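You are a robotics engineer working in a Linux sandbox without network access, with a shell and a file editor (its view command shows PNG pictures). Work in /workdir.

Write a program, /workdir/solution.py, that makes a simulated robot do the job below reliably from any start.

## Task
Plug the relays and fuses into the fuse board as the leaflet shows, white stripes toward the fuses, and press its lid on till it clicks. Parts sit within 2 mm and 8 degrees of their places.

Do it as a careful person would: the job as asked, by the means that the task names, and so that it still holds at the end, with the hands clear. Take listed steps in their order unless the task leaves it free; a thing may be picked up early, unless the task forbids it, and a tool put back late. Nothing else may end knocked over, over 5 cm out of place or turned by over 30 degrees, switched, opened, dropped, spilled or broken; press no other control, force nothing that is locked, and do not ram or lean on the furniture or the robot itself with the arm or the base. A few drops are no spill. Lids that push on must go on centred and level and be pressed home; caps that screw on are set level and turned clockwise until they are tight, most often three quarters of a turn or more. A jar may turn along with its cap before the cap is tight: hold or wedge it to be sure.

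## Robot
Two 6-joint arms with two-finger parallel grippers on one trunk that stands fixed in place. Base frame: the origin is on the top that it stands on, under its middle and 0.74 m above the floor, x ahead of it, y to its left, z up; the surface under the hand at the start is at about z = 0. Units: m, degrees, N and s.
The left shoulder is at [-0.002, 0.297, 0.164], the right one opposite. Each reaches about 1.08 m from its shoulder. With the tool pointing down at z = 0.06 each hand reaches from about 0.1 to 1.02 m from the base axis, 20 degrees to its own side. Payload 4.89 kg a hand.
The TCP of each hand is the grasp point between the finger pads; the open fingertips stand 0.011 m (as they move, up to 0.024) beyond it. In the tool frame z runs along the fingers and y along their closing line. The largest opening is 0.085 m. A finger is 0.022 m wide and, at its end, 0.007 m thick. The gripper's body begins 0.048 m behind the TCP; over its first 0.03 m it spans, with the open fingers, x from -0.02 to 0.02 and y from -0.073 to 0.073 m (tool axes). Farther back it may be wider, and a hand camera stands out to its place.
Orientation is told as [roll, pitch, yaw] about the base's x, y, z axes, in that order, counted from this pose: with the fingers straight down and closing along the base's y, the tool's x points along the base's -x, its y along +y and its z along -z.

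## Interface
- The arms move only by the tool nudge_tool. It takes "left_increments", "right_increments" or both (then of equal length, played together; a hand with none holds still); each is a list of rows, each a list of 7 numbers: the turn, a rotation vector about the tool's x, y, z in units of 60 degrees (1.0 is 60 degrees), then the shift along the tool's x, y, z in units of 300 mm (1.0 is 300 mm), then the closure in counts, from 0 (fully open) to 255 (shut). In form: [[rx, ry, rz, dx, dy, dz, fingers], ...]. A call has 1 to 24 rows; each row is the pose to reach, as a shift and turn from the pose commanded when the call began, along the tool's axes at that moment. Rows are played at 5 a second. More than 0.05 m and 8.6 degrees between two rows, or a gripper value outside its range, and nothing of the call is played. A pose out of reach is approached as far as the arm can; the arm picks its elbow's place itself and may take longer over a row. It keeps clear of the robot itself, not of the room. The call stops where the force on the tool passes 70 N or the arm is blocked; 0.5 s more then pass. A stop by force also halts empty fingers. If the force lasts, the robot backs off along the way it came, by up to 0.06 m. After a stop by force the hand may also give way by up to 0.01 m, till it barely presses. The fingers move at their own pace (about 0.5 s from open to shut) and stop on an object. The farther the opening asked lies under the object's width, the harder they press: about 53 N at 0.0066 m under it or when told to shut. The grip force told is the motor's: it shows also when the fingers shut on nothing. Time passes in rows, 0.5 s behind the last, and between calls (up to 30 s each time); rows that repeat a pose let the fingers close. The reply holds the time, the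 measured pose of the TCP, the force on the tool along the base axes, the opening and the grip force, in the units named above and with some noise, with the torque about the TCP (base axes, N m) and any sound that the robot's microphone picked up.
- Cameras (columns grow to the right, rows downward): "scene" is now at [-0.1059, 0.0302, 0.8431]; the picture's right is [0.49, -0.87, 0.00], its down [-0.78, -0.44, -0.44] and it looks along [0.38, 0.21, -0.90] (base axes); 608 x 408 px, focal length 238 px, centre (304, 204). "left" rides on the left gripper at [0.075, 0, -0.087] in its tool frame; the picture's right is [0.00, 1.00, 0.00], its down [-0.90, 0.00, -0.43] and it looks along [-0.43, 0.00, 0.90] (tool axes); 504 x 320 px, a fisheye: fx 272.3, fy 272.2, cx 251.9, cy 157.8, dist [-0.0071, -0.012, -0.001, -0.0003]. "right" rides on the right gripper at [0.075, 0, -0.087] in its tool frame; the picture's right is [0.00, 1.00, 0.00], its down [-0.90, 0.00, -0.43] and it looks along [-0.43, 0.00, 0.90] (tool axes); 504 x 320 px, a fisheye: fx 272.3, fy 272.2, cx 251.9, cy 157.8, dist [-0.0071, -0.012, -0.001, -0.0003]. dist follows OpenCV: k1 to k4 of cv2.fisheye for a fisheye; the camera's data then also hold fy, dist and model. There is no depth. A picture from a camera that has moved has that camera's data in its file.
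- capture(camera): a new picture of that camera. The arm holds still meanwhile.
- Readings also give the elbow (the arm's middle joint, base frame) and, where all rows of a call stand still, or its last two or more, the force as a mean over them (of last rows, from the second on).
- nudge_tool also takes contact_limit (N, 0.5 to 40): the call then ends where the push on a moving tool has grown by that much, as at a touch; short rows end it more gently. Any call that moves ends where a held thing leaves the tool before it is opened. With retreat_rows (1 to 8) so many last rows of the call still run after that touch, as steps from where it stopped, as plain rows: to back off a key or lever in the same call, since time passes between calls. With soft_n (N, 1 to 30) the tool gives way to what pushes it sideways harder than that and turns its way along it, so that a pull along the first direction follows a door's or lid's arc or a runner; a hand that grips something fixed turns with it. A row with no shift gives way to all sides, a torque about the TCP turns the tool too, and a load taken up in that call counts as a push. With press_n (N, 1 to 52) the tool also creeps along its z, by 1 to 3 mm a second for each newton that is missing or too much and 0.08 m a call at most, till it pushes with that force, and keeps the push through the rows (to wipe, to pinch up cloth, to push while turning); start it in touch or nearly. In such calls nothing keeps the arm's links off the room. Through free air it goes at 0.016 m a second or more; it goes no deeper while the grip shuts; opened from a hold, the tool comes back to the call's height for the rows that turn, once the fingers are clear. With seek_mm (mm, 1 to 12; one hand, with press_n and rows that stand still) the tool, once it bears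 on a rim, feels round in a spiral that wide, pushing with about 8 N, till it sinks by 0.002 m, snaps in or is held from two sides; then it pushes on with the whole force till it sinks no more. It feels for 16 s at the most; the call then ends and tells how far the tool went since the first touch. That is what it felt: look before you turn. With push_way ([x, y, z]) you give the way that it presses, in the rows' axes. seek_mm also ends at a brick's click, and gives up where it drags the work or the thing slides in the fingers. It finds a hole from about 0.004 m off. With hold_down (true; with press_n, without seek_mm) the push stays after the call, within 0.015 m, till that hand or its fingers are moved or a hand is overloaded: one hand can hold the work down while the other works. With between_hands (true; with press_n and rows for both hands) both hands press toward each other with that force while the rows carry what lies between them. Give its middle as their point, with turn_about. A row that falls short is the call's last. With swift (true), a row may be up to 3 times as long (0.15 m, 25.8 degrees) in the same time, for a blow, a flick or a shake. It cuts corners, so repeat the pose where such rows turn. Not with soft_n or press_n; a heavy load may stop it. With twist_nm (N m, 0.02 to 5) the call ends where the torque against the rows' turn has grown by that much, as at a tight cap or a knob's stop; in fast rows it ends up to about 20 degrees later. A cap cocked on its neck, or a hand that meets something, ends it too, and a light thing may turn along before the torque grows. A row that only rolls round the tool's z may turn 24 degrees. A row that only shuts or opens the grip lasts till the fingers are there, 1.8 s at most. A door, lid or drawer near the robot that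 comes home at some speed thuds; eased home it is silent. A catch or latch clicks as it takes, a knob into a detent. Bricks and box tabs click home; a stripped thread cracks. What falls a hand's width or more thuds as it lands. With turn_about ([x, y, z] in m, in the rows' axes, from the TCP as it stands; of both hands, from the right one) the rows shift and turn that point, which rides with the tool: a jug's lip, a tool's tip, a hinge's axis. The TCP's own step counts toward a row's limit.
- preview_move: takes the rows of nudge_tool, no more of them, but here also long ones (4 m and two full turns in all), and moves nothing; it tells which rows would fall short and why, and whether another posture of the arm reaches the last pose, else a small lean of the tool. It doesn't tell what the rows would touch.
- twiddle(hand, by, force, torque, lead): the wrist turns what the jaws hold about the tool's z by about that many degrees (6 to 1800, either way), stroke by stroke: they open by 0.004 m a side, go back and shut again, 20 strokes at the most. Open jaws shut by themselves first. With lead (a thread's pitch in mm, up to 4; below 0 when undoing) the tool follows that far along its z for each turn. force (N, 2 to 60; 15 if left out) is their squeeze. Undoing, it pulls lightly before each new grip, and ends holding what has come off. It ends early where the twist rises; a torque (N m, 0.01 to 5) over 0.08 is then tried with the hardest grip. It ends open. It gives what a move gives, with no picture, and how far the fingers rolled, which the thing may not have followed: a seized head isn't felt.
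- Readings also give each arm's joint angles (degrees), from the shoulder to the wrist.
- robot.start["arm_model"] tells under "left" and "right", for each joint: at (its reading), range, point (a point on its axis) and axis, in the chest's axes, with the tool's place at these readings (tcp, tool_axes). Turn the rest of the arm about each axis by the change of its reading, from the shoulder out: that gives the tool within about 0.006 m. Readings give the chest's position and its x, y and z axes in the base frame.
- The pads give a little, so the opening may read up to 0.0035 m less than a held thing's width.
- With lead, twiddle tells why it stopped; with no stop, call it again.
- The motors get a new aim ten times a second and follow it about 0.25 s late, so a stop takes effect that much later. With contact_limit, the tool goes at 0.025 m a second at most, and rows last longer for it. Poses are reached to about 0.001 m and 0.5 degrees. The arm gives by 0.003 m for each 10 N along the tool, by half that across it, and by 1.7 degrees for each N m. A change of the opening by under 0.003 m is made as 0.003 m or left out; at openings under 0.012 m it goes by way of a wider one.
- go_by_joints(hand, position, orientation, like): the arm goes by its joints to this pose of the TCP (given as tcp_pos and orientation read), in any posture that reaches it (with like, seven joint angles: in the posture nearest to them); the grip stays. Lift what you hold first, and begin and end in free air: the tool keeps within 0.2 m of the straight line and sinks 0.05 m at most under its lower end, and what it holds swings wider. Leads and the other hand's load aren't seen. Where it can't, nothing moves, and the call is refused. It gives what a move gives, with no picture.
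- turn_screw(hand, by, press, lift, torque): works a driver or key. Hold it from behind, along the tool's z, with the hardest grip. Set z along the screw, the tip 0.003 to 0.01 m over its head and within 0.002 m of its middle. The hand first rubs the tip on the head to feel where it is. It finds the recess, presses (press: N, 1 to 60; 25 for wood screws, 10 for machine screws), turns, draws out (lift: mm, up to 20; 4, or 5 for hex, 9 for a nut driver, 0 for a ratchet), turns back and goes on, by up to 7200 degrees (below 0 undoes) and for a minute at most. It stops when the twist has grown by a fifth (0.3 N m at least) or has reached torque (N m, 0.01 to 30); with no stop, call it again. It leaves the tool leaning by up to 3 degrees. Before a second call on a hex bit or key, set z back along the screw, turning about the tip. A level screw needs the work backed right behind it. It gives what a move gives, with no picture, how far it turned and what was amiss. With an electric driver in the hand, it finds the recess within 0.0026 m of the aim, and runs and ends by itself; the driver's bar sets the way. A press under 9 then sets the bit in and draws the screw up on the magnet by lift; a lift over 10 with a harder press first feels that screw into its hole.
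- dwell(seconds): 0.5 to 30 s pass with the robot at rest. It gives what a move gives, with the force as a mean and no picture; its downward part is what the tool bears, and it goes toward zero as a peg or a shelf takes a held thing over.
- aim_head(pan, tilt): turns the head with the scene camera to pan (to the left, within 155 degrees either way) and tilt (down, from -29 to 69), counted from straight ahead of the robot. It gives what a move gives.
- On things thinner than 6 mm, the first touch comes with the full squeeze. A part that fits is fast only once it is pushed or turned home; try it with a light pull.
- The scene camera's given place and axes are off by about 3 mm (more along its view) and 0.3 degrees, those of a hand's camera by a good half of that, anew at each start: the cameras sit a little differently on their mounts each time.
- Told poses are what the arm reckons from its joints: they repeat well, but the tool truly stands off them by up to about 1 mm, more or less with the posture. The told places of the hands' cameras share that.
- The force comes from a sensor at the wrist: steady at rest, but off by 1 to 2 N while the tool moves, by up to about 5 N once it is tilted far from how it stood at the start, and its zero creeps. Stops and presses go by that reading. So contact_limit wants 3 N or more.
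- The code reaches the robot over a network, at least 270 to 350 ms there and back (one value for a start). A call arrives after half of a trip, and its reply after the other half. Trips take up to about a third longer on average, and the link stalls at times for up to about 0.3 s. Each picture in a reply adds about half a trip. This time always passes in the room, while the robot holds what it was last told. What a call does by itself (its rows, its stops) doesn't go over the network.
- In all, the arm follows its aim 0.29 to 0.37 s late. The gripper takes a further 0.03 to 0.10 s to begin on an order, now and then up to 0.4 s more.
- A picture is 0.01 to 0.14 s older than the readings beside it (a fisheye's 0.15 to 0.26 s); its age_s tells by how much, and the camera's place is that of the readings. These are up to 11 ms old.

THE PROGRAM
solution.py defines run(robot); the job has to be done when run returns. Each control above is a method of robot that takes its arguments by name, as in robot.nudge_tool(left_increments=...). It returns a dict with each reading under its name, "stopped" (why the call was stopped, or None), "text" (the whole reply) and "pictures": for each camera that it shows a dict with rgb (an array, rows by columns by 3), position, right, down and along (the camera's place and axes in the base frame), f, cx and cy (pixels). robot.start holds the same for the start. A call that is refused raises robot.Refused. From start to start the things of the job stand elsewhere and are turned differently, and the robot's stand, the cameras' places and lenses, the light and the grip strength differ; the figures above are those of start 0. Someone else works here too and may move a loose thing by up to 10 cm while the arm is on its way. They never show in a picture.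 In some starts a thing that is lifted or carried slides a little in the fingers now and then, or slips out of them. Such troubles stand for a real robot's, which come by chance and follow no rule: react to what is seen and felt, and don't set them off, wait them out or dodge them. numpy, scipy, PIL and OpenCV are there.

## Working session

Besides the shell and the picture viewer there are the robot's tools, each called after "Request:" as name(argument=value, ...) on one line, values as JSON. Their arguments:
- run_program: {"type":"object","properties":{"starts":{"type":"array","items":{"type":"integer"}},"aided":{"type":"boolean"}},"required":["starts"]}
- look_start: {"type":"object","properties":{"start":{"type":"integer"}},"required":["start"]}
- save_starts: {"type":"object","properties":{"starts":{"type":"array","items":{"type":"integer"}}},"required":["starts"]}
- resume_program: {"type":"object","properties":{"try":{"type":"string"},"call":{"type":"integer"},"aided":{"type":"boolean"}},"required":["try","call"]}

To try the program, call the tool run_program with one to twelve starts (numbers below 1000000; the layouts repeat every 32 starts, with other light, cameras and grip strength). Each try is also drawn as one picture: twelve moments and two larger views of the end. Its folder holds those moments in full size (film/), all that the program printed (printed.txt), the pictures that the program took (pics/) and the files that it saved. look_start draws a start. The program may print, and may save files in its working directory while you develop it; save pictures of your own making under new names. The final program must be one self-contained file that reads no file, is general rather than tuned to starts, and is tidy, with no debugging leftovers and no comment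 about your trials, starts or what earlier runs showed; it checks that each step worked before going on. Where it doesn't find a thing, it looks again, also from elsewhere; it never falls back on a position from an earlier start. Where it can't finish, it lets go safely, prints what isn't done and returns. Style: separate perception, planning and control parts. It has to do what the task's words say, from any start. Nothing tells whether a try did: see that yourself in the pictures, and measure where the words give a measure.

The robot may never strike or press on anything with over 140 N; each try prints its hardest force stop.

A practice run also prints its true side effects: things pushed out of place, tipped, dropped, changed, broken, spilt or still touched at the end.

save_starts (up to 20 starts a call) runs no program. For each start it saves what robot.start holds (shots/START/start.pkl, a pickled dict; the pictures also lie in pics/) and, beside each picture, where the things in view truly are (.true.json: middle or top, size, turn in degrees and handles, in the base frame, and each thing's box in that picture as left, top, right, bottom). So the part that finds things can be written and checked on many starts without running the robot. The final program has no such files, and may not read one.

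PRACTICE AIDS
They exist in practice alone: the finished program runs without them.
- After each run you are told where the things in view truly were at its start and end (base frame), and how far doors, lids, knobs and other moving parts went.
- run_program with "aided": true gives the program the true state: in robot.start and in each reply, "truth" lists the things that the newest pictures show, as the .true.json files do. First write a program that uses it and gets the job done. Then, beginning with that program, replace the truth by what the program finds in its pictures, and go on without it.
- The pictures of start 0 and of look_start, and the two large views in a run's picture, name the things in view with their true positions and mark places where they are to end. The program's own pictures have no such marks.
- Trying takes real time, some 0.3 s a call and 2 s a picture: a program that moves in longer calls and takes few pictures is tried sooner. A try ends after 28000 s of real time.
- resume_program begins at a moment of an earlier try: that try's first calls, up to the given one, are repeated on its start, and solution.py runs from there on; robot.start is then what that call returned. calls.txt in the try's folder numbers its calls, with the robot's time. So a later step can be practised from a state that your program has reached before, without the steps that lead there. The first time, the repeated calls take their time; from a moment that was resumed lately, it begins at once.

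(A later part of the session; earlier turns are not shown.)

View /workdir/tmp/ends045.png

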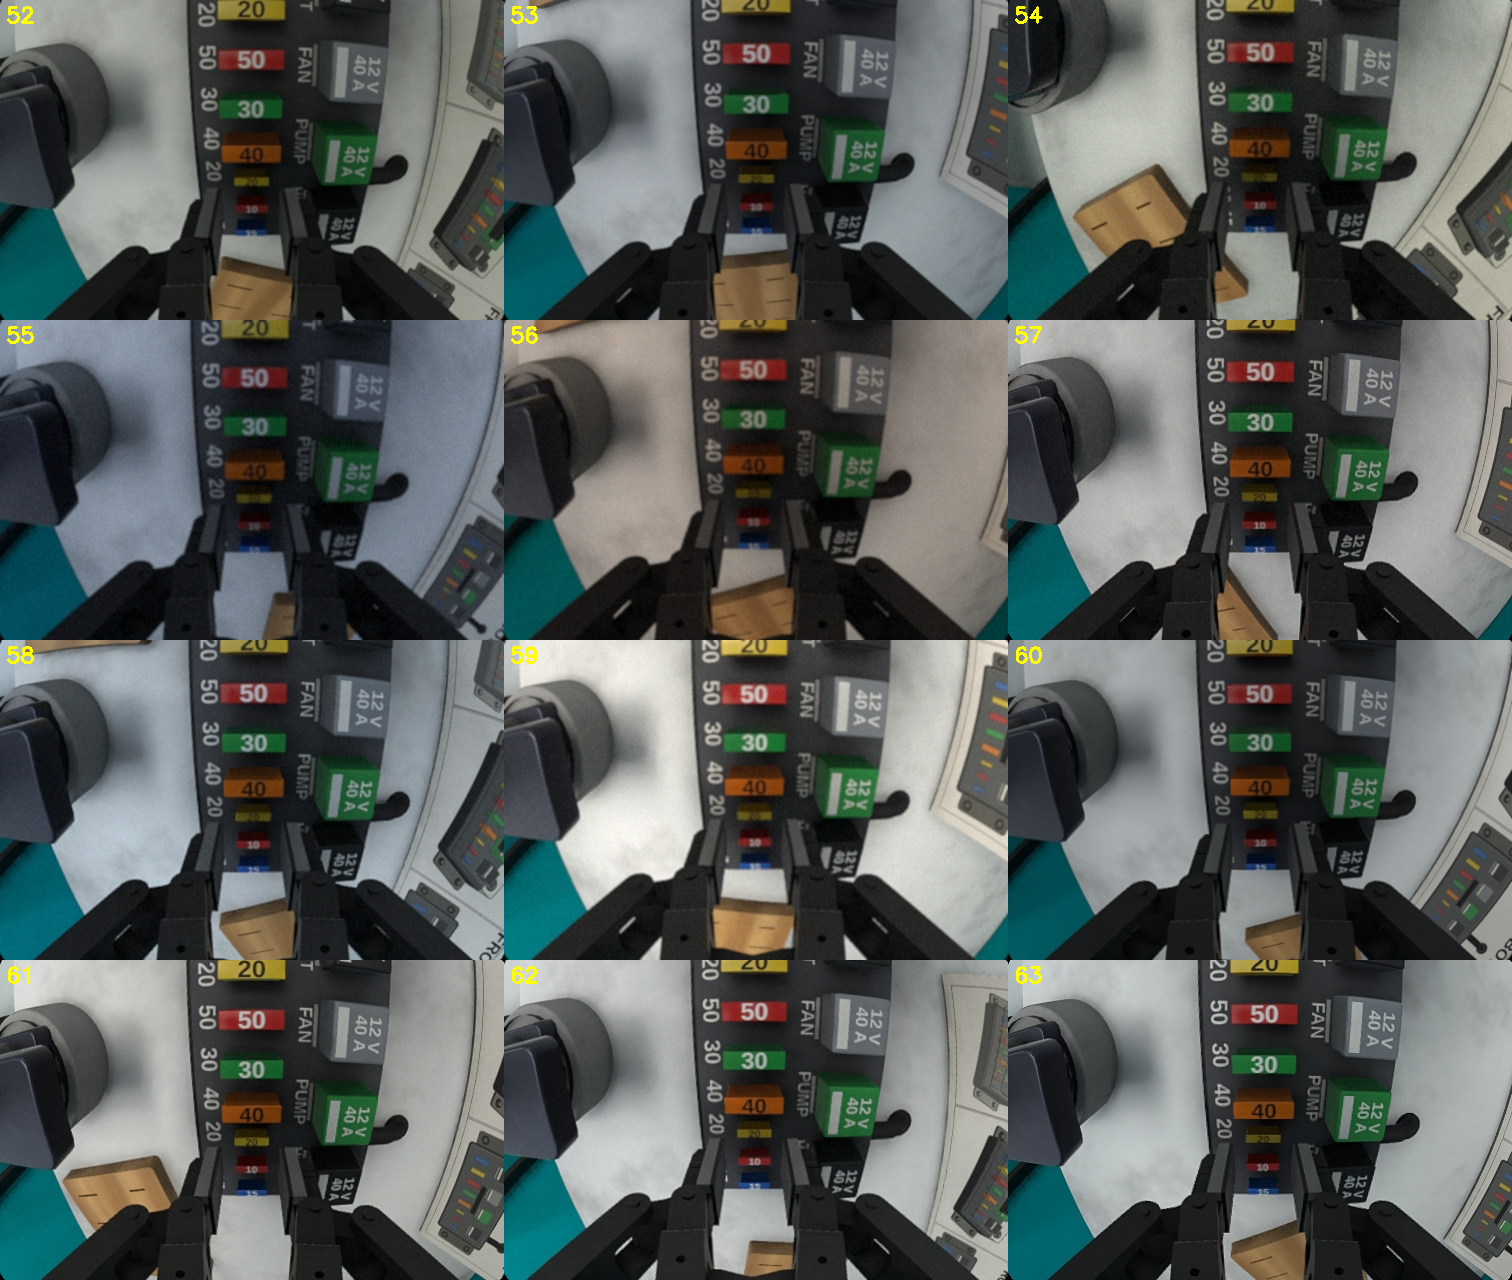

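Request:
run_program(starts=[192,193,194,195,196,197,198,199,200,201])

```text
start 192: the program ran to its end; ended at 558 s after 317 calls; force stops 0; side effects: none; picture: runs/046_start192/film.png
truly, at the start (base frame, m): large blue fuse middle [0.055, -0.226, 0.022], turned -101.0 degrees; large yellow fuse middle [0.121, -0.2, 0.022], turned -101.0 degrees; large red fuse middle [0.069, -0.151, 0.022], turned -101.0 degrees; large green fuse middle [0.107, -0.274, 0.022], turned -101.0 degrees; large orange fuse middle [0.062, -0.189, 0.022], turned -101.0 degrees; small yellow fuse middle [0.114, -0.237, 0.021], turned -101.0 degrees; small blue fuse middle [0.128, -0.162, 0.021], turned -101.0 degrees; black relay middle [0.007, 0.144, 0.026], turned -112.0 degrees; grey relay middle [0.085, 0.178, 0.026], turned -112.0 degrees; green relay middle [0.03, 0.2, 0.026], turned -112.0 degrees; black relay middle [0.063, 0.122, 0.026], turned -112.0 degrees; clear lid middle [0.227, 0.295, 0.032], turned -69.0 degrees; fuse board leaflet middle [0.484, -0.039, 0.133], turned -84.0 degrees
truly, at the end (base frame, m): large blue fuse middle [0.157, 0.072, 0.044], turned -90.0 degrees; large yellow fuse middle [0.157, 0.049, 0.044], turned -90.0 degrees; large red fuse middle [0.157, 0.026, 0.045], turned -90.0 degrees; large green fuse middle [0.157, 0.003, 0.045], turned -90.0 degrees; large orange fuse middle [0.157, -0.02, 0.045], turned -90.0 degrees; small yellow fuse middle [0.157, -0.041, 0.043], turned -90.0 degrees; small red fuse middle [0.157, -0.06, 0.043], turned -90.0 degrees; small blue fuse middle [0.157, -0.079, 0.043], turned -90.0 degrees; black relay middle [0.207, 0.066, 0.048], turned -90.0 degrees; grey relay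 middle [0.207, 0.022, 0.048], turned -90.0 degrees; green relay middle [0.207, -0.022, 0.048], turned -90.0 degrees; black relay middle [0.207, -0.066, 0.048], turned -90.0 degrees; clear lid middle [0.18, 0.0, 0.064], turned -90.0 degrees

start 193: the program ran to its end; ended at 547 s after 314 calls; force stops 0; side effects: none; picture: runs/046_start193/film.png
truly, at the start (base frame, m): large blue fuse middle [0.207, -0.232, 0.022], turned -83.0 degrees; large yellow fuse middle [0.262, -0.187, 0.022], turned -83.0 degrees; large red fuse middle [0.198, -0.157, 0.022], turned -83.0 degrees; large green fuse middle [0.272, -0.262, 0.022], turned -83.0 degrees; large orange fuse middle [0.202, -0.194, 0.022], turned -83.0 degrees; small yellow fuse middle [0.267, -0.224, 0.021], turned -83.0 degrees; small red fuse middle [0.212, -0.27, 0.021], turned -83.0 degrees; small blue fuse middle [0.257, -0.149, 0.021], turned -83.0 degrees; black relay middle [0.01, 0.169, 0.026], turned -87.0 degrees; grey relay middle [0.067, 0.232, 0.026], turned -87.0 degrees; green relay middle [0.007, 0.229, 0.026], turned -87.0 degrees; black relay middle [0.07, 0.172, 0.026], turned -87.0 degrees; clear lid middle [0.212, 0.261, 0.032], turned -68.0 degrees; fuse board leaflet middle [0.463, -0.025, 0.133], turned -103.0 degrees; fuse block middle [0.235, -0.209, 0.009], turned -83.0 degrees
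truly, at the end (base frame, m): large blue fuse middle [0.157, 0.072, 0.045], turned -90.0 degrees; large yellow fuse middle [0.157, 0.049, 0.045], turned -90.0 degrees; large red fuse middle [0.157, 0.026, 0.045], turned -90.0 degrees; large green fuse middle [0.157, 0.003, 0.044], turned -90.0 degrees; large orange fuse middle [0.157, -0.02, 0.045], turned -90.0 degrees; small yellow fuse middle [0.157, -0.041, 0.043], turned -90.0 degrees; small red fuse middle [0.157, -0.06, 0.043], turned -90.0 degrees; small blue fuse middle [0.157, -0.079, 0.043], turned -90.0 degrees; black relay middle [0.207, 0.066, 0.048], turned -90.0 degrees; grey relay middle [0.207, 0.022, 0.048], turned -90.0 degrees; green relay middle [0.207, -0.022, 0.048], turned -90.0 degrees; black relay middle [0.207, -0.066, 0.048], turned -90.0 degrees; clear lid middle [0.18, 0.0, 0.064], turned -90.0 degrees

start 194: the program ran to its end; ended at 535 s after 320 calls; force stops 0; side effects: none; picture: runs/046_start194/film.png
truly, at the start (base frame, m): large blue fuse middle [0.012, -0.172, 0.022], turned -100.0 degrees; large yellow fuse middle [0.078, -0.145, 0.022], turned -100.0 degrees; large red fuse middle [0.025, -0.098, 0.022], turned -100.0 degrees; large green fuse middle [0.065, -0.22, 0.022], turned -100.0 degrees; large orange fuse middle [0.019, -0.135, 0.022], turned -100.0 degrees; small yellow fuse middle [0.072, -0.182, 0.021], turned -100.0 degrees; small blue fuse middle [0.084, -0.107, 0.021], turned -100.0 degrees; black relay middle [0.078, 0.106, 0.026], turned -88.0 degrees; grey relay middle [0.136, 0.168, 0.026], turned -88.0 degrees; green relay middle [0.076, 0.166, 0.026], turned -88.0 degrees; black relay middle [0.138, 0.108,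 0.026], turned -88.0 degrees; clear lid middle [0.334, 0.184, 0.032], turned -93.0 degrees; fuse board leaflet middle [0.407, -0.148, 0.133], turned -94.0 degrees
truly, at the end (base frame, m): large blue fuse middle [0.157, 0.022, 0.044], turned -90.0 degrees; large yellow fuse middle [0.157, -0.001, 0.044], turned -90.0 degrees; large red fuse middle [0.157, -0.024, 0.044], turned -90.0 degrees; large green fuse middle [0.157, -0.047, 0.045], turned -90.0 degrees; large orange fuse middle [0.157, -0.07, 0.045], turned -90.0 degrees; small yellow fuse middle [0.157, -0.091, 0.043], turned -90.0 degrees; small red fuse middle [0.157, -0.11, 0.043], turned -90.0 degrees; small blue fuse middle [0.157, -0.129, 0.043], turned -90.0 degrees; black relay middle [0.207, 0.016, 0.048], turned -90.0 degrees; grey relay middle [0.207, -0.028, 0.048], turned -90.0 degrees; green relay middle [0.207, -0.072, 0.048], turned -90.0 degrees; black relay middle [0.207, -0.116, 0.048], turned -90.0 degrees; clear lid middle [0.18, -0.05, 0.064], turned -90.0 degrees

start 195: the program ran to its end; ended at 534 s after 310 calls; force stops 0; side effects: none; picture: runs/046_start195/film.png
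truly, at the start (base frame, m): large blue fuse middle [0.226, -0.232, 0.022], turned -73.0 degrees; large yellow fuse middle [0.272, -0.179, 0.022], turned -73.0 degrees; large red fuse middle [0.204, -0.16, 0.022], turned -73.0 degrees; large green fuse middle [0.294, -0.251, 0.022], turned -73.0 degrees; large orange fuse middle [0.215, -0.196, 0.022], turned -73.0 degrees; small yellow fuse middle [0.283, -0.215, 0.021], turned -73.0 degrees; small red fuse middle [0.237, -0.269, 0.021], turned -73.0 degrees; small blue fuse middle [0.261, -0.142, 0.021], turned -73.0 degrees; black relay middle [0.007, 0.2, 0.026], turned -97.0 degrees; grey relay middle [0.074, 0.252, 0.026], turned -97.0 degrees; green relay middle [0.014, 0.26, 0.026], turned -97.0 degrees; black relay middle [0.066, 0.193, 0.026], turned -97.0 degrees; clear lid middle [0.231, 0.229, 0.032], turned -88.0 degrees; fuse board leaflet middle [0.466, 0.042, 0.133], turned -85.0 degrees; fuse block middle [0.249, -0.206, 0.009], turned -73.0 degrees
truly, at the end (base frame, m): large blue fuse middle [0.157, 0.072, 0.044], turned -90.0 degrees; large yellow fuse middle [0.157, 0.049, 0.045], turned -90.0 degrees; large red fuse middle [0.157, 0.026, 0.044], turned -90.0 degrees; large green fuse middle [0.157, 0.003, 0.045], turned -90.0 degrees; large orange fuse middle [0.157, -0.02, 0.044], turned -90.0 degrees; small yellow fuse middle [0.157, -0.041, 0.043], turned -90.0 degrees; small red fuse middle [0.157, -0.06, 0.043], turned -90.0 degrees; small blue fuse middle [0.157, -0.079, 0.043], turned -90.0 degrees; black relay middle [0.207, 0.066, 0.048], turned -90.0 degrees; grey relay middle [0.207, 0.022, 0.048], turned -90.0 degrees; green relay middle [0.207, -0.022, 0.048], turned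 -90.0 degrees; black relay middle [0.207, -0.066, 0.048], turned -90.0 degrees; clear lid middle [0.18, 0.0, 0.064], turned -90.0 degrees

start 196: the program ran to its end; ended at 604 s after 349 calls; force stops 0; side effects: none; picture: runs/046_start196/film.png
truly, at the start (base frame, m): large blue fuse middle [0.026, -0.198, 0.022], turned -108.0 degrees; large yellow fuse middle [0.095, -0.181, 0.022], turned -108.0 degrees; large red fuse middle [0.05, -0.126, 0.022], turned -108.0 degrees; large green fuse middle [0.071, -0.253, 0.022], turned -108.0 degrees; large orange fuse middle [0.038, -0.162, 0.022], turned -108.0 degrees; small blue fuse middle [0.107, -0.145, 0.021], turned -108.0 degrees; black relay middle [0.047, 0.125, 0.026], turned -86.0 degrees; grey relay middle [0.102, 0.189, 0.026], turned -86.0 degrees; green relay middle [0.042, 0.185, 0.026], turned -86.0 degrees; black relay middle [0.107, 0.129, 0.026], turned -86.0 degrees; clear lid middle [0.286, 0.224, 0.032], turned -97.0 degrees; fuse board leaflet middle [0.501, -0.096, 0.133], turned -82.0 degrees
truly, at the end (base frame, m): large blue fuse middle [0.157, 0.072, 0.044], turned -90.0 degrees; large yellow fuse middle [0.157, 0.049, 0.044], turned -90.0 degrees; large red fuse middle [0.157, 0.026, 0.044], turned -90.0 degrees; large green fuse middle [0.157, 0.003, 0.045], turned -90.0 degrees; large orange fuse middle [0.157, -0.02, 0.044], turned -90.0 degrees; small yellow fuse middle [0.157, -0.041, 0.043], turned -90.0 degrees; small red fuse middle [0.157, -0.06, 0.043], turned -90.0 degrees; small blue fuse middle [0.157, -0.079, 0.043], turned -90.0 degrees; black relay middle [0.207, 0.066, 0.048], turned -90.0 degrees; grey relay middle [0.207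, 0.022, 0.048], turned -90.0 degrees; green relay middle [0.207, -0.022, 0.048], turned -90.0 degrees; black relay middle [0.207, -0.066, 0.048], turned -90.0 degrees; clear lid middle [0.18, 0.0, 0.064], turned -90.0 degrees

start 197: the program ran to its end; ended at 537 s after 317 calls; force stops 0; side effects: none; picture: runs/046_start197/film.png
truly, at the start (base frame, m): large blue fuse middle [0.043, -0.202, 0.022], turned -127.0 degrees; large yellow fuse middle [0.114, -0.208, 0.022], turned -127.0 degrees; large red fuse middle [0.09, -0.142, 0.022], turned -127.0 degrees; large green fuse middle [0.068, -0.269, 0.022], turned -127.0 degrees; large orange fuse middle [0.066, -0.172, 0.022], turned -127.0 degrees; small yellow fuse middle [0.091, -0.239, 0.021], turned -127.0 degrees; small blue fuse middle [0.137, -0.178, 0.021], turned -127.0 degrees; black relay middle [0.017, 0.198, 0.026], turned -113.0 degrees; grey relay middle [0.096, 0.23, 0.026], turned -113.0 degrees; green relay middle [0.041, 0.253, 0.026], turned -113.0 degrees; black relay middle [0.072, 0.174, 0.026], turned -113.0 degrees; clear lid middle [0.228, 0.231, 0.032], turned -89.0 degrees; fuse board leaflet middle [0.457, 0.031, 0.133], turned -100.0 degrees
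truly, at the end (base frame, m): large blue fuse middle [0.157, 0.072, 0.044], turned -90.0 degrees; large yellow fuse middle [0.157, 0.049, 0.045], turned -90.0 degrees; large red fuse middle [0.157, 0.026, 0.045], turned -90.0 degrees; large green fuse middle [0.157, 0.003, 0.045], turned -90.0 degrees; large orange fuse middle [0.157, -0.02, 0.045], turned -90.0 degrees; small yellow fuse middle [0.157, -0.041, 0.043], turned -90.0 degrees; small red fuse middle [0.157, -0.06, 0.043], turned -90.0 degrees; small blue fuse middle [0.157, -0.079, 0.043], turned -90.0 degrees; black relay middle [0.207, 0.066, 0.048], turned -90.0 degrees; grey relay middle [0.207, 0.022, 0.048], turned -90.0 degrees; green relay middle [0.207, -0.022, 0.048], turned -90.0 degrees; black relay middle [0.207, -0.066, 0.048], turned -90.0 degrees; clear lid middle [0.18, 0.0, 0.064], turned -90.0 degrees

start 198: the program ran to its end; ended at 546 s after 322 calls; force stops 0; side effects: none; picture: runs/046_start198/film.png
truly, at the start (base frame, m): large blue fuse middle [0.018, -0.201, 0.022], turned -94.0 degrees; large yellow fuse middle [0.081, -0.167, 0.022], turned -94.0 degrees; large red fuse middle [0.023, -0.126, 0.022], turned -94.0 degrees; large green fuse middle [0.076, -0.243, 0.022], turned -94.0 degrees; large orange fuse middle [0.021, -0.164, 0.022], turned -94.0 degrees; small blue fuse middle [0.083, -0.129, 0.021], turned -94.0 degrees; black relay middle [0.008, 0.147, 0.026], turned -92.0 degrees; grey relay middle [0.07, 0.205, 0.026], turned -92.0 degrees; green relay middle [0.01, 0.207, 0.026], turned -92.0 degrees; black relay middle [0.068, 0.145, 0.026], turned -92.0 degrees; clear lid middle [0.238, 0.193, 0.032], turned -88.0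 degrees; fuse board leaflet middle [0.433, -0.073, 0.133], turned -96.0 degrees
truly, at the end (base frame, m): large blue fuse middle [0.157, 0.022, 0.045], turned -90.0 degrees; large yellow fuse middle [0.157, -0.001, 0.045], turned -90.0 degrees; large red fuse middle [0.157, -0.024, 0.044], turned -90.0 degrees; large green fuse middle [0.157, -0.047, 0.045], turned -90.0 degrees; large orange fuse middle [0.157, -0.07, 0.045], turned -90.0 degrees; small yellow fuse middle [0.157, -0.091, 0.043], turned -90.0 degrees; small red fuse middle [0.157, -0.11, 0.043], turned -90.0 degrees; small blue fuse middle [0.157, -0.129, 0.043], turned -90.0 degrees; black relay middle [0.207, 0.016, 0.048], turned -90.0 degrees; grey relay middle [0.207, -0.028, 0.048], turned -90.0 degrees; green relay middle [0.207, -0.072, 0.048], turned -90.0 degrees; black relay middle [0.207, -0.116, 0.048], turned -90.0 degrees; clear lid middle [0.18, -0.05, 0.064], turned -90.0 degrees

start 199: the program ran to its end; ended at 566 s after 315 calls; force stops 0; side effects: none; picture: runs/046_start199/film.png
truly, at the start (base frame, m): large blue fuse middle [0.052, -0.191, 0.022], turned -69.0 degrees; large yellow fuse middle [0.094, -0.134, 0.022], turned -69.0 degrees; large red fuse middle [0.025, -0.12, 0.022], turned -69.0 degrees; large green fuse middle [0.121, -0.205, 0.022], turned -69.0 degrees; large orange fuse middle [0.038, -0.155, 0.022], turned -69.0 degrees; small yellow fuse middle [0.108, -0.169, 0.021], turned -69.0 degrees; black relay middle [0.076, 0.198, 0.026], turned -56.0 degrees; grey relay middle [0.092, 0.281, 0.026], turned -56.0 degrees; green relay middle [0.042, 0.248, 0.026], turned -56.0 degrees; black relay middle [0.126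, 0.232, 0.026], turned -56.0 degrees; clear lid middle [0.257, 0.258, 0.032], turned -95.0 degrees; fuse board leaflet middle [0.494, -0.093, 0.133], turned -90.0 degrees
truly, at the end (base frame, m): large blue fuse middle [0.157, 0.072, 0.044], turned -90.0 degrees; large yellow fuse middle [0.157, 0.049, 0.045], turned -90.0 degrees; large red fuse middle [0.157, 0.026, 0.045], turned -90.0 degrees; large green fuse middle [0.157, 0.003, 0.044], turned -90.0 degrees; large orange fuse middle [0.157, -0.02, 0.045], turned -90.0 degrees; small yellow fuse middle [0.157, -0.041, 0.043], turned -90.0 degrees; small red fuse middle [0.157, -0.06, 0.043], turned -90.0 degrees; small blue fuse middle [0.157, -0.079, 0.043], turned -90.0 degrees; black relay middle [0.207, 0.066, 0.048], turned -90.0 degrees; grey relay middle [0.207, 0.022, 0.048], turned -90.0 degrees; green relay middle [0.207, -0.022, 0.048], turned -90.0 degrees; black relay middle [0.207, -0.066, 0.048], turned -90.0 degrees; clear lid middle [0.18, 0.0, 0.064], turned -90.0 degrees

start 200: the program ran to its end; ended at 557 s after 318 calls; force stops 0; side effects: none; picture: runs/046_start200/film.png
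truly, at the start (base frame, m): large blue fuse middle [0.173, -0.278, 0.022], turned -117.0 degrees; large yellow fuse middle [0.244, -0.271, 0.022], turned -117.0 degrees; large red fuse middle [0.207, -0.21, 0.022], turned -117.0 degrees; large green fuse middle [0.21, -0.339, 0.022], turned -117.0 degrees; large orange fuse middle [0.19, -0.244, 0.022], turned -117.0 degrees; small yellow fuse middle [0.227, -0.305, 0.021], turned -117.0 degrees; small red fuse middle [0.156, -0.312, 0.021], turned -117.0 degrees; small blue fuse middle [0.261, -0.237, 0.021], turned -117.0 degrees; black relay middle [0.044, 0.185, 0.026], turned -97.0 degrees; grey relay middle [0.112, 0.237, 0.026], turned -97.0 degrees; green relay middle [0.052, 0.245, 0.026], turned -97.0 degrees; black relay middle [0.104, 0.177, 0.026], turned -97.0 degrees; clear lid middle [0.298, 0.249, 0.032], turned -86.0 degrees; fuse board leaflet middle [0.426, -0.097, 0.133], turned -89.0 degrees; fuse block middle [0.208, -0.275, 0.009], turned -117.0 degrees
truly, at the end (base frame, m): large blue fuse middle [0.157, 0.072, 0.044], turned -90.0 degrees; large yellow fuse middle [0.157, 0.049, 0.044], turned -90.0 degrees; large red fuse middle [0.157, 0.026, 0.044], turned -90.0 degrees; large green fuse middle [0.157, 0.003, 0.044], turned -90.0 degrees; large orange fuse middle [0.157, -0.02, 0.045], turned -90.0 degrees; small yellow fuse middle [0.157, -0.041, 0.043], turned -90.0 degrees; small red fuse middle [0.157, -0.06, 0.043], turned -90.0 degrees; small blue fuse middle [0.157, -0.079, 0.043], turned -90.0 degrees; black relay middle [0.207, -0.066, 0.048], turned -90.0 degrees; grey relay middle [0.207, 0.022, 0.048], turned -90.0 degrees; green relay middle [0.207, -0.022,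 0.048], turned -90.0 degrees; black relay middle [0.207, 0.066, 0.048], turned -90.0 degrees; clear lid middle [0.18, 0.0, 0.064], turned -90.0 degrees

start 201: the program ran to its end; ended at 543 s after 321 calls; force stops 0; side effects: none; picture: runs/046_start201/film.png
truly, at the start (base frame, m): large blue fuse middle [0.183, -0.261, 0.022], turned -54.0 degrees; large yellow fuse middle [0.209, -0.195, 0.022], turned -54.0 degrees; large red fuse middle [0.138, -0.2, 0.022], turned -54.0 degrees; large green fuse middle [0.254, -0.256, 0.022], turned -54.0 degrees; large orange fuse middle [0.16, -0.23, 0.022], turned -54.0 degrees; small yellow fuse middle [0.231, -0.226, 0.021], turned -54.0 degrees; small red fuse middle [0.205, -0.292, 0.021], turned -54.0 degrees; small blue fuse middle [0.186, -0.164, 0.021], turned -54.0 degrees; black relay middle [0.017, 0.155, 0.026], turned -123.0 degrees; grey relay middle [0.1, 0.172, 0.026], turned -123.0 degrees; green relay middle [0.05, 0.205, 0.026], turned -123.0 degrees; black relay middle [0.067, 0.122, 0.026], turned -123.0 degrees; clear lid middle [0.254, 0.271, 0.032], turned -76.0 degrees; fuse board leaflet middle [0.484, -0.012, 0.133], turned -87.0 degrees; fuse block middle [0.196, -0.228, 0.009], turned -54.0 degrees
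truly, at the end (base frame, m): large blue fuse middle [0.157, 0.072, 0.045], turned -90.0 degrees; large yellow fuse middle [0.157, 0.049, 0.044], turned -90.0 degrees; large red fuse middle [0.157, 0.026, 0.044], turned -90.0 degrees; large green fuse middle [0.157, 0.003, 0.044], turned -90.0 degrees; large orange fuse middle [0.157, -0.02, 0.045], turned -90.0 degrees; small yellow fuse middle [0.157, -0.041, 0.043], turned -90.0 degrees; small red fuse middle [0.157, -0.06, 0.043], turned -90.0 degrees; small blue fuse middle [0.157, -0.079, 0.043], turned -90.0 degrees; black relay middle [0.207, 0.066, 0.048], turned -90.0 degrees; grey relay middle [0.207, 0.021, 0.048], turned -90.0 degrees; green relay middle [0.207, -0.022, 0.048], turned -90.0 degrees; black relay middle [0.207, -0.066, 0.048], turned -90.0 degrees; clear lid middle [0.18, 0.0, 0.064], turned -90.0 degrees
```

Request:
run_program(starts=[202,203,204,205,206,207,208,209,210,211])

```text
start 202: the program ran to its end; ended at 580 s after 316 calls; force stops 0; side effects: none; picture: runs/047_start202/film.png
truly, at the start (base frame, m): large blue fuse middle [0.198, -0.309, 0.022], turned -95.0 degrees; large yellow fuse middle [0.261, -0.277, 0.022], turned -95.0 degrees; large red fuse middle [0.205, -0.233, 0.022], turned -95.0 degrees; large green fuse middle [0.254, -0.352, 0.022], turned -95.0 degrees; large orange fuse middle [0.201, -0.271, 0.022], turned -95.0 degrees; small yellow fuse middle [0.257, -0.314, 0.021], turned -95.0 degrees; small red fuse middle [0.194, -0.347, 0.021], turned -95.0 degrees; small blue fuse middle [0.264, -0.239, 0.021], turned -95.0 degrees; black relay middle [0.034, 0.135, 0.026], turned -114.0 degrees; grey relay middle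 [0.113, 0.166, 0.026], turned -114.0 degrees; green relay middle [0.058, 0.19, 0.026], turned -114.0 degrees; black relay middle [0.089, 0.111, 0.026], turned -114.0 degrees; clear lid middle [0.252, 0.271, 0.032], turned -101.0 degrees; fuse board leaflet middle [0.482, 0.018, 0.133], turned -98.0 degrees; fuse block middle [0.229, -0.293, 0.009], turned -95.0 degrees
truly, at the end (base frame, m): large blue fuse middle [0.157, 0.072, 0.045], turned -90.0 degrees; large yellow fuse middle [0.157, 0.049, 0.044], turned -90.0 degrees; large red fuse middle [0.157, 0.026, 0.045], turned -90.0 degrees; large green fuse middle [0.157, 0.003, 0.045], turned -90.0 degrees; large orange fuse middle [0.157, -0.02, 0.045], turned -90.0 degrees; small yellow fuse middle [0.157, -0.041, 0.043], turned -90.0 degrees; small red fuse middle [0.157, -0.06, 0.043], turned -90.0 degrees; small blue fuse middle [0.157, -0.079, 0.043], turned -90.0 degrees; black relay middle [0.207, 0.066, 0.048], turned -90.0 degrees; grey relay middle [0.207, 0.022, 0.048], turned -90.0 degrees; green relay middle [0.207, -0.022, 0.048], turned -90.0 degrees; black relay middle [0.207, -0.066, 0.048], turned -90.0 degrees; clear lid middle [0.18, 0.0, 0.064], turned -90.0 degrees

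start 203: the program ran to its end; ended at 569 s after 325 calls; force stops 0; side effects: none; picture: runs/047_start203/film.png
truly, at the start (base frame, m): large blue fuse middle [0.125, -0.259, 0.022], turned -124.0 degrees; large yellow fuse middle [0.196, -0.261, 0.022], turned -124.0 degrees; large red fuse middle [0.167, -0.196, 0.022], turned -124.0 degrees; large green fuse middle [0.153, -0.324, 0.022], turned -124.0 degrees; large orange fuse middle [0.146, -0.228, 0.022], turned -124.0 degrees; small yellow fuse middle [0.174, -0.293, 0.021], turned -124.0 degrees; small red fuse middle [0.103, -0.291, 0.021], turned -124.0 degrees; small blue fuse middle [0.217, -0.23, 0.021], turned -124.0 degrees; black relay middle [0.066, 0.214, 0.026], turned -94.0 degrees; grey relay middle [0.13, 0.269, 0.026], turned -94.0 degrees; black relay middle [0.126, 0.21, 0.026], turned -94.0 degrees; clear lid middle [0.243, 0.259, 0.032], turned -89.0 degrees; fuse board leaflet middle [0.466, -0.046, 0.133], turned -83.0 degrees; fuse block middle [0.16, -0.26, 0.009], turned -124.0 degrees
truly, at the end (base frame, m): large blue fuse middle [0.157, 0.072, 0.045], turned -90.0 degrees; large yellow fuse middle [0.157, 0.049, 0.045], turned -90.0 degrees; large red fuse middle [0.157, 0.026, 0.045], turned -90.0 degrees; large green fuse middle [0.157, 0.003, 0.045], turned -90.0 degrees; large orange fuse middle [0.157, -0.02, 0.045], turned -90.0 degrees; small yellow fuse middle [0.157, -0.041, 0.043], turned -90.0 degrees; small red fuse middle [0.157, -0.06, 0.043], turned -90.0 degrees; small blue fuse middle [0.157, -0.079, 0.043], turned -90.0 degrees; black relay middle [0.207, 0.066, 0.048], turned -90.0 degrees; grey relay middle [0.207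, 0.022, 0.048], turned -90.0 degrees; green relay middle [0.207, -0.022, 0.048], turned -90.0 degrees; black relay middle [0.207, -0.066, 0.048], turned -90.0 degrees; clear lid middle [0.18, 0.0, 0.064], turned -90.0 degrees

start 204: the program ran to its end; ended at 694 s after 375 calls; force stops 0; side effects: none; picture: runs/047_start204/film.png
truly, at the start (base frame, m): large blue fuse middle [0.037, -0.192, 0.022], turned -93.0 degrees; large yellow fuse middle [0.099, -0.157, 0.022], turned -93.0 degrees; large red fuse middle [0.041, -0.116, 0.022], turned -93.0 degrees; large green fuse middle [0.095, -0.233, 0.022], turned -93.0 degrees; large orange fuse middle [0.039, -0.154, 0.022], turned -93.0 degrees; black relay middle [0.024, 0.205, 0.026], turned -76.0 degrees; green relay middle [0.01, 0.264, 0.026], turned -76.0 degrees; black relay middle [0.082, 0.22, 0.026], turned -76.0 degrees; clear lid middle [0.27, 0.274, 0.032], turned -58.0 degrees; fuse board leaflet middle [0.39, -0.08, 0.133], turned -82.0 degrees
truly, at the end (base frame, m): large blue fuse middle [0.157, 0.072, 0.044], turned -90.0 degrees; large yellow fuse middle [0.157, 0.049, 0.045], turned -90.0 degrees; large red fuse middle [0.157, 0.026, 0.044], turned -90.0 degrees; large green fuse middle [0.157, 0.003, 0.045], turned -90.0 degrees; large orange fuse middle [0.157, -0.02, 0.044], turned -90.0 degrees; small yellow fuse middle [0.157, -0.041, 0.043], turned -90.0 degrees; small red fuse middle [0.157, -0.06, 0.043], turned -90.0 degrees; small blue fuse middle [0.157, -0.079, 0.043], turned -90.0 degrees; black relay middle [0.207, 0.066, 0.048], turned -90.0 degrees; grey relay middle [0.207, 0.022, 0.048], turned -90.0 degrees; green relay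 middle [0.207, -0.022, 0.048], turned -90.0 degrees; black relay middle [0.207, -0.066, 0.048], turned -90.0 degrees; clear lid middle [0.18, 0.0, 0.064], turned -90.0 degrees

start 205: the program ran to its end; ended at 1782 s after 814 calls; force stops 0; side effects: none; picture: runs/047_start205/film.png
truly, at the start (base frame, m): large blue fuse middle [0.054, -0.199, 0.022], turned -62.0 degrees; large yellow fuse middle [0.089, -0.138, 0.022], turned -62.0 degrees; large red fuse middle [0.018, -0.132, 0.022], turned -62.0 degrees; large green fuse middle [0.125, -0.205, 0.022], turned -62.0 degrees; large orange fuse middle [0.036, -0.166, 0.022], turned -62.0 degrees; black relay middle [0.069, 0.154, 0.026], turned -92.0 degrees; grey relay middle [0.131, 0.212, 0.026], turned -92.0 degrees; green relay middle [0.071, 0.214, 0.026], turned -92.0 degrees; black relay middle [0.129, 0.152, 0.026], turned -92.0 degrees; clear lid middle [0.25, 0.258, 0.032], turned -85.0 degrees; fuse board leaflet middle [0.462, -0.125, 0.133], turned -70.0 degrees
truly, at the end (base frame, m): large blue fuse middle [0.157, 0.072, 0.044], turned -90.0 degrees; large yellow fuse middle [0.157, 0.049, 0.044], turned -90.0 degrees; large red fuse middle [0.157, 0.026, 0.044], turned -90.0 degrees; large green fuse middle [0.157, 0.003, 0.045], turned -90.0 degrees; large orange fuse middle [0.157, -0.02, 0.045], turned -90.0 degrees; small yellow fuse middle [0.157, -0.041, 0.043], turned -90.0 degrees; small red fuse middle [0.157, -0.06, 0.043], turned -90.0 degrees; small blue fuse middle [0.157, -0.079, 0.043], turned -90.0 degrees; black relay middle [0.207, 0.066, 0.048], turned -90.0 degrees; grey relay middle [0.207, 0.022, 0.048], turned -90.0 degrees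; green relay middle [0.207, -0.022, 0.048], turned -90.0 degrees; black relay middle [0.207, -0.066, 0.048], turned -90.0 degrees; clear lid middle [0.18, 0.0, 0.064], turned -90.0 degrees

start 206: the program ran to its end; ended at 538 s after 314 calls; force stops 0; side effects: none; picture: runs/047_start206/film.png
truly, at the start (base frame, m): large blue fuse middle [0.041, -0.192, 0.022], turned -123.0 degrees; large yellow fuse middle [0.112, -0.192, 0.022], turned -123.0 degrees; large red fuse middle [0.082, -0.128, 0.022], turned -123.0 degrees; large orange fuse middle [0.061, -0.16, 0.022], turned -123.0 degrees; small blue fuse middle [0.132, -0.16, 0.021], turned -123.0 degrees; black relay middle [0.062, 0.211, 0.026], turned -87.0 degrees; grey relay middle [0.119, 0.274, 0.026], turned -87.0 degrees; black relay middle [0.122, 0.214, 0.026], turned -87.0 degrees; clear lid middle [0.263, 0.232, 0.032], turned -83.0 degrees; fuse board leaflet middle [0.481, 0.005, 0.133], turned -82.0 degrees
truly, at the end (base frame, m): large blue fuse middle [0.157, 0.072, 0.045], turned -90.0 degrees; large yellow fuse middle [0.157, 0.049, 0.044], turned -90.0 degrees; large red fuse middle [0.157, 0.026, 0.045], turned -90.0 degrees; large green fuse middle [0.157, 0.003, 0.045], turned -90.0 degrees; large orange fuse middle [0.157, -0.02, 0.044], turned -90.0 degrees; small yellow fuse middle [0.157, -0.041, 0.043], turned -90.0 degrees; small red fuse middle [0.157, -0.06, 0.043], turned -90.0 degrees; small blue fuse middle [0.157, -0.079, 0.043], turned -90.0 degrees; black relay middle [0.207, 0.066, 0.048], turned -90.0 degrees; grey relay middle [0.207, 0.022, 0.048], turned -90.0 degrees; green relay middle [0.207, -0.022, 0.048], turned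 -90.0 degrees; black relay middle [0.207, -0.066, 0.048], turned -90.0 degrees; clear lid middle [0.18, 0.0, 0.064], turned -90.0 degrees

start 207: the program ran to its end; ended at 571 s after 319 calls; force stops 0; side effects: none; picture: runs/047_start207/film.png
truly, at the start (base frame, m): large blue fuse middle [0.09, -0.257, 0.022], turned -100.0 degrees; large yellow fuse middle [0.156, -0.231, 0.022], turned -100.0 degrees; large red fuse middle [0.104, -0.183, 0.022], turned -100.0 degrees; large green fuse middle [0.143, -0.305, 0.022], turned -100.0 degrees; large orange fuse middle [0.097, -0.22, 0.022], turned -100.0 degrees; small yellow fuse middle [0.149, -0.268, 0.021], turned -100.0 degrees; small red fuse middle [0.083, -0.295, 0.021], turned -100.0 degrees; small blue fuse middle [0.163, -0.193, 0.021], turned -100.0 degrees; black relay middle [0.04, 0.128, 0.026], turned -84.0 degrees; grey relay middle [0.093, 0.194, 0.026], turned -84.0 degrees; green relay middle [0.033, 0.188, 0.026], turned -84.0 degrees; black relay middle [0.099, 0.134, 0.026], turned -84.0 degrees; clear lid middle [0.313, 0.267, 0.032], turned -107.0 degrees; fuse board leaflet middle [0.398, -0.088, 0.133], turned -104.0 degrees
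truly, at the end (base frame, m): large blue fuse middle [0.157, 0.072, 0.045], turned -90.0 degrees; large yellow fuse middle [0.157, 0.049, 0.044], turned -90.0 degrees; large red fuse middle [0.157, 0.026, 0.045], turned -90.0 degrees; large green fuse middle [0.157, 0.003, 0.045], turned -90.0 degrees; large orange fuse middle [0.157, -0.02, 0.045], turned -90.0 degrees; small yellow fuse middle [0.157, -0.041, 0.043], turned -90.0 degrees; small red fuse middle [0.157, -0.06, 0.043], turned -90.0 degrees; small blue fuse middle [0.157, -0.079, 0.043], turned -90.0 degrees; black relay middle [0.207, 0.066, 0.048], turned -90.0 degrees; grey relay middle [0.207, 0.022, 0.048], turned -90.0 degrees; green relay middle [0.207, -0.022, 0.048], turned -90.0 degrees; black relay middle [0.207, -0.066, 0.048], turned -90.0 degrees; clear lid middle [0.18, 0.0, 0.064], turned -90.0 degrees

start 208: the program ran to its end; ended at 513 s after 311 calls; force stops 0; side effects: none; picture: runs/047_start208/film.png
truly, at the start (base frame, m): large blue fuse middle [0.054, -0.215, 0.022], turned -74.0 degrees; large yellow fuse middle [0.102, -0.162, 0.022], turned -74.0 degrees; large red fuse middle [0.034, -0.142, 0.022], turned -74.0 degrees; large green fuse middle [0.122, -0.236, 0.022], turned -74.0 degrees; large orange fuse middle [0.044, -0.179, 0.022], turned -74.0 degrees; small yellow fuse middle [0.112, -0.199, 0.021], turned -74.0 degrees; small red fuse middle [0.064, -0.252, 0.021], turned -74.0 degrees; small blue fuse middle [0.091, -0.126, 0.021], turned -74.0 degrees; black relay middle [0.014, 0.174, 0.026], turned -103.0 degrees; grey relay middle [0.086, 0.219, 0.026], turned -103.0 degrees; green relay middle [0.027, 0.232,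 0.026], turned -103.0 degrees; black relay middle [0.072, 0.161, 0.026], turned -103.0 degrees; clear lid middle [0.211, 0.245, 0.032], turned -96.0 degrees; fuse board leaflet middle [0.47, 0.132, 0.133], turned -93.0 degrees
truly, at the end (base frame, m): large blue fuse middle [0.157, 0.072, 0.045], turned -90.0 degrees; large yellow fuse middle [0.157, 0.049, 0.045], turned -90.0 degrees; large red fuse middle [0.157, 0.026, 0.044], turned -90.0 degrees; large green fuse middle [0.157, 0.003, 0.044], turned -90.0 degrees; large orange fuse middle [0.157, -0.02, 0.044], turned -90.0 degrees; small yellow fuse middle [0.157, -0.041, 0.043], turned -90.0 degrees; small red fuse middle [0.157, -0.06, 0.043], turned -90.0 degrees; small blue fuse middle [0.157, -0.079, 0.043], turned -90.0 degrees; black relay middle [0.207, 0.066, 0.048], turned -90.0 degrees; grey relay middle [0.207, 0.022, 0.048], turned -90.0 degrees; green relay middle [0.207, -0.022, 0.048], turned -90.0 degrees; black relay middle [0.207, -0.066, 0.048], turned -90.0 degrees; clear lid middle [0.18, 0.0, 0.064], turned -90.0 degrees

start 209: the program ran to its end; ended at 547 s after 315 calls; force stops 0; side effects: none; picture: runs/047_start209/film.png
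truly, at the start (base frame, m): large blue fuse middle [0.054, -0.21, 0.022], turned -57.0 degrees; large yellow fuse middle [0.084, -0.146, 0.022], turned -57.0 degrees; large red fuse middle [0.013, -0.147, 0.022], turned -57.0 degrees; large green fuse middle [0.125, -0.21, 0.022], turned -57.0 degrees; large orange fuse middle [0.033, -0.178, 0.022], turned -57.0 degrees; small yellow fuse middle [0.104, -0.178, 0.021], turned -57.0 degrees; small red fuse middle [0.075, -0.242, 0.021], turned -57.0 degrees; small blue fuse middle [0.063, -0.114, 0.021], turned -57.0 degrees; black relay middle [0.047, 0.127, 0.026], turned -105.0 degrees; grey relay middle [0.121, 0.169, 0.026], turned -105.0 degrees; green relay middle [0.063, 0.185, 0.026], turned -105.0 degrees; black relay middle [0.105, 0.111, 0.026], turned -105.0 degrees; clear lid middle [0.249, 0.204, 0.032], turned -84.0 degrees; fuse board leaflet middle [0.476, -0.071, 0.133], turned -87.0 degrees
truly, at the end (base frame, m): large blue fuse middle [0.157, 0.022, 0.044], turned -90.0 degrees; large yellow fuse middle [0.157, -0.001, 0.044], turned -90.0 degrees; large red fuse middle [0.157, -0.024, 0.044], turned -90.0 degrees; large green fuse middle [0.157, -0.047, 0.044], turned -90.0 degrees; large orange fuse middle [0.157, -0.07, 0.045], turned -90.0 degrees; small yellow fuse middle [0.157, -0.091, 0.043], turned -90.0 degrees; small red fuse middle [0.157, -0.11, 0.043], turned -90.0 degrees; small blue fuse middle [0.157, -0.129, 0.043], turned -90.0 degrees; black relay middle [0.207, 0.016, 0.048], turned -90.0 degrees; grey relay middle [0.207, -0.028, 0.048], turned -90.0 degrees; green relay middle [0.207, -0.072, 0.048], turned -90.0 degrees; black relay middle [0.207, -0.116,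 0.048], turned -90.0 degrees; clear lid middle [0.18, -0.05, 0.064], turned -90.0 degrees

start 210: the program ran to its end; ended at 561 s after 315 calls; force stops 0; side effects: none; picture: runs/047_start210/film.png
truly, at the start (base frame, m): large blue fuse middle [0.171, -0.28, 0.022], turned -104.0 degrees; large yellow fuse middle [0.239, -0.257, 0.022], turned -104.0 degrees; large red fuse middle [0.189, -0.206, 0.022], turned -104.0 degrees; large green fuse middle [0.221, -0.331, 0.022], turned -104.0 degrees; large orange fuse middle [0.18, -0.243, 0.022], turned -104.0 degrees; small yellow fuse middle [0.23, -0.294, 0.021], turned -104.0 degrees; small red fuse middle [0.162, -0.317, 0.021], turned -104.0 degrees; small blue fuse middle [0.247, -0.22, 0.021], turned -104.0 degrees; black relay middle [0.079, 0.212, 0.026], turned -70.0 degrees; grey relay middle [0.114, 0.289, 0.026], turned -70.0 degrees; green relay middle [0.058, 0.268, 0.026], turned -70.0 degrees; black relay middle [0.135, 0.233, 0.026], turned -70.0 degrees; clear lid middle [0.255, 0.217, 0.032], turned -95.0 degrees; fuse board leaflet middle [0.487, 0.091, 0.133], turned -102.0 degrees; fuse block middle [0.205, -0.268, 0.009], turned -104.0 degrees
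truly, at the end (base frame, m): large blue fuse middle [0.157, 0.072, 0.044], turned -90.0 degrees; large yellow fuse middle [0.157, 0.049, 0.045], turned -90.0 degrees; large red fuse middle [0.157, 0.026, 0.044], turned -90.0 degrees; large green fuse middle [0.157, 0.003, 0.045], turned -90.0 degrees; large orange fuse middle [0.157, -0.02, 0.045], turned -90.0 degrees; small yellow fuse middle [0.157, -0.041, 0.043], turned -90.0 degrees; small red fuse middle [0.157, -0.06, 0.043], turned -90.0 degrees; small blue fuse middle [0.157, -0.079, 0.043], turned -90.0 degrees; black relay middle [0.207, 0.066, 0.048], turned -90.0 degrees; grey relay middle [0.207, 0.022, 0.048], turned -90.0 degrees; green relay middle [0.207, -0.022, 0.048], turned -90.0 degrees; black relay middle [0.207, -0.066, 0.048], turned -90.0 degrees; clear lid middle [0.18, 0.0, 0.064], turned -90.0 degrees

start 211: the program ran to its end; ended at 722 s after 441 calls; force stops 0; side effects: none; picture: runs/047_start211/film.png
truly, at the start (base frame, m): large blue fuse middle [0.027, -0.258, 0.022], turned -90.0 degrees; large yellow fuse middle [0.087, -0.219, 0.022], turned -90.0 degrees; large red fuse middle [0.027, -0.182, 0.022], turned -90.0 degrees; large green fuse middle [0.087, -0.295, 0.022], turned -90.0 degrees; large orange fuse middle [0.027, -0.22, 0.022], turned -90.0 degrees; small yellow fuse middle [0.087, -0.257, 0.021], turned -90.0 degrees; small blue fuse middle [0.087, -0.181, 0.021], turned -90.0 degrees; black relay middle [0.049, 0.214, 0.026], turned -73.0 degrees; grey relay middle [0.089, 0.289, 0.026], turned -73.0 degrees; green relay middle [0.031, 0.271, 0.026], turned -73.0 degrees; black relay middle [0.106, 0.231, 0.026],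 turned -73.0 degrees; clear lid middle [0.222, 0.215, 0.032], turned -94.0 degrees; fuse board leaflet middle [0.427, 0.074, 0.133], turned -90.0 degrees; fuse block middle [0.057, -0.238, 0.009], turned -90.0 degrees
truly, at the end (base frame, m): large blue fuse middle [0.157, 0.072, 0.045], turned -90.0 degrees; large yellow fuse middle [0.157, 0.049, 0.044], turned -90.0 degrees; large red fuse middle [0.157, 0.026, 0.045], turned -90.0 degrees; large green fuse middle [0.157, 0.003, 0.044], turned -90.0 degrees; large orange fuse middle [0.157, -0.02, 0.044], turned -90.0 degrees; small yellow fuse middle [0.157, -0.041, 0.043], turned -90.0 degrees; small red fuse middle [0.157, -0.06, 0.043], turned -90.0 degrees; small blue fuse middle [0.157, -0.079, 0.043], turned -90.0 degrees; black relay middle [0.207, 0.066, 0.048], turned -90.0 degrees; grey relay middle [0.207, 0.022, 0.048], turned -90.0 degrees; green relay middle [0.207, -0.022, 0.048], turned -90.0 degrees; black relay middle [0.207, -0.066, 0.048], turned -90.0 degrees; clear lid middle [0.18, 0.0, 0.064], turned -90.0 degrees
```

```bash
cd /workdir && cmp solution.py final_v4.py && echo same; for d in runs/046_* runs/047_*; do echo "$(basename $d) printed=[$(head -3 $d/printed.txt)] calls=$(wc -l < $d/calls.txt) pics=$(ls $d/pics/*.png | wc -l) head_at=$(grep aim_head $d/calls.txt | awk '{printf "%s(%ds) ", $1, $2}')"; done
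```

```text
same
046_start192 printed=[] calls=317 pics=59 head_at=6(18s) 117(203s) 286(499s) 
046_start193 printed=[] calls=314 pics=59 head_at=7(18s) 109(194s) 283(489s) 
046_start194 printed=[] calls=320 pics=59 head_at=6(18s) 107(189s) 288(474s) 
046_start195 printed=[] calls=310 pics=59 head_at=6(17s) 106(188s) 279(477s) 
046_start196 printed=[] calls=349 pics=67 head_at=7(19s) 100(177s) 147(255s) 318(545s) 
046_start197 printed=[] calls=317 pics=59 head_at=6(17s) 110(191s) 284(478s) 
046_start198 printed=[] calls=322 pics=59 head_at=7(19s) 116(199s) 291(488s) 
046_start199 printed=[] calls=315 pics=59 head_at=7(19s) 109(202s) 284(505s) 
046_start200 printed=[] calls=318 pics=59 head_at=6(17s) 109(194s) 287(498s) 
046_start201 printed=[] calls=321 pics=59 head_at=6(17s) 117(198s) 290(487s) 
047_start202 printed=[] calls=316 pics=59 head_at=6(18s) 114(203s) 286(519s) 
047_start203 printed=[] calls=325 pics=59 head_at=6(18s) 107(198s) 295(511s) 
047_start204 printed=[] calls=375 pics=71 head_at=7(20s) 107(199s) 278(493s) 301(536s) 333(605s) 
047_start205 printed=[] calls=814 pics=186 head_at=7(19s) 102(180s) 172(342s) 423(991s) 493(1190s) 621(1447s) 783(1722s) 
047_start206 printed=[] calls=314 pics=59 head_at=6(17s) 112(196s) 283(481s) 
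047_start207 printed=[] calls=319 pics=59 head_at=6(18s) 110(203s) 288(509s) 
047_start208 printed=[] calls=311 pics=59 head_at=6(17s) 107(184s) 279(455s) 
047_start209 printed=[] calls=315 pics=59 head_at=6(18s) 106(193s) 284(488s) 
047_start210 printed=[] calls=315 pics=59 head_at=6(17s) 109(197s) 285(502s) 
047_start211 printed=[] calls=441 pics=69 head_at=6(18s) 85(159s) 223(341s) 410(658s) 
```

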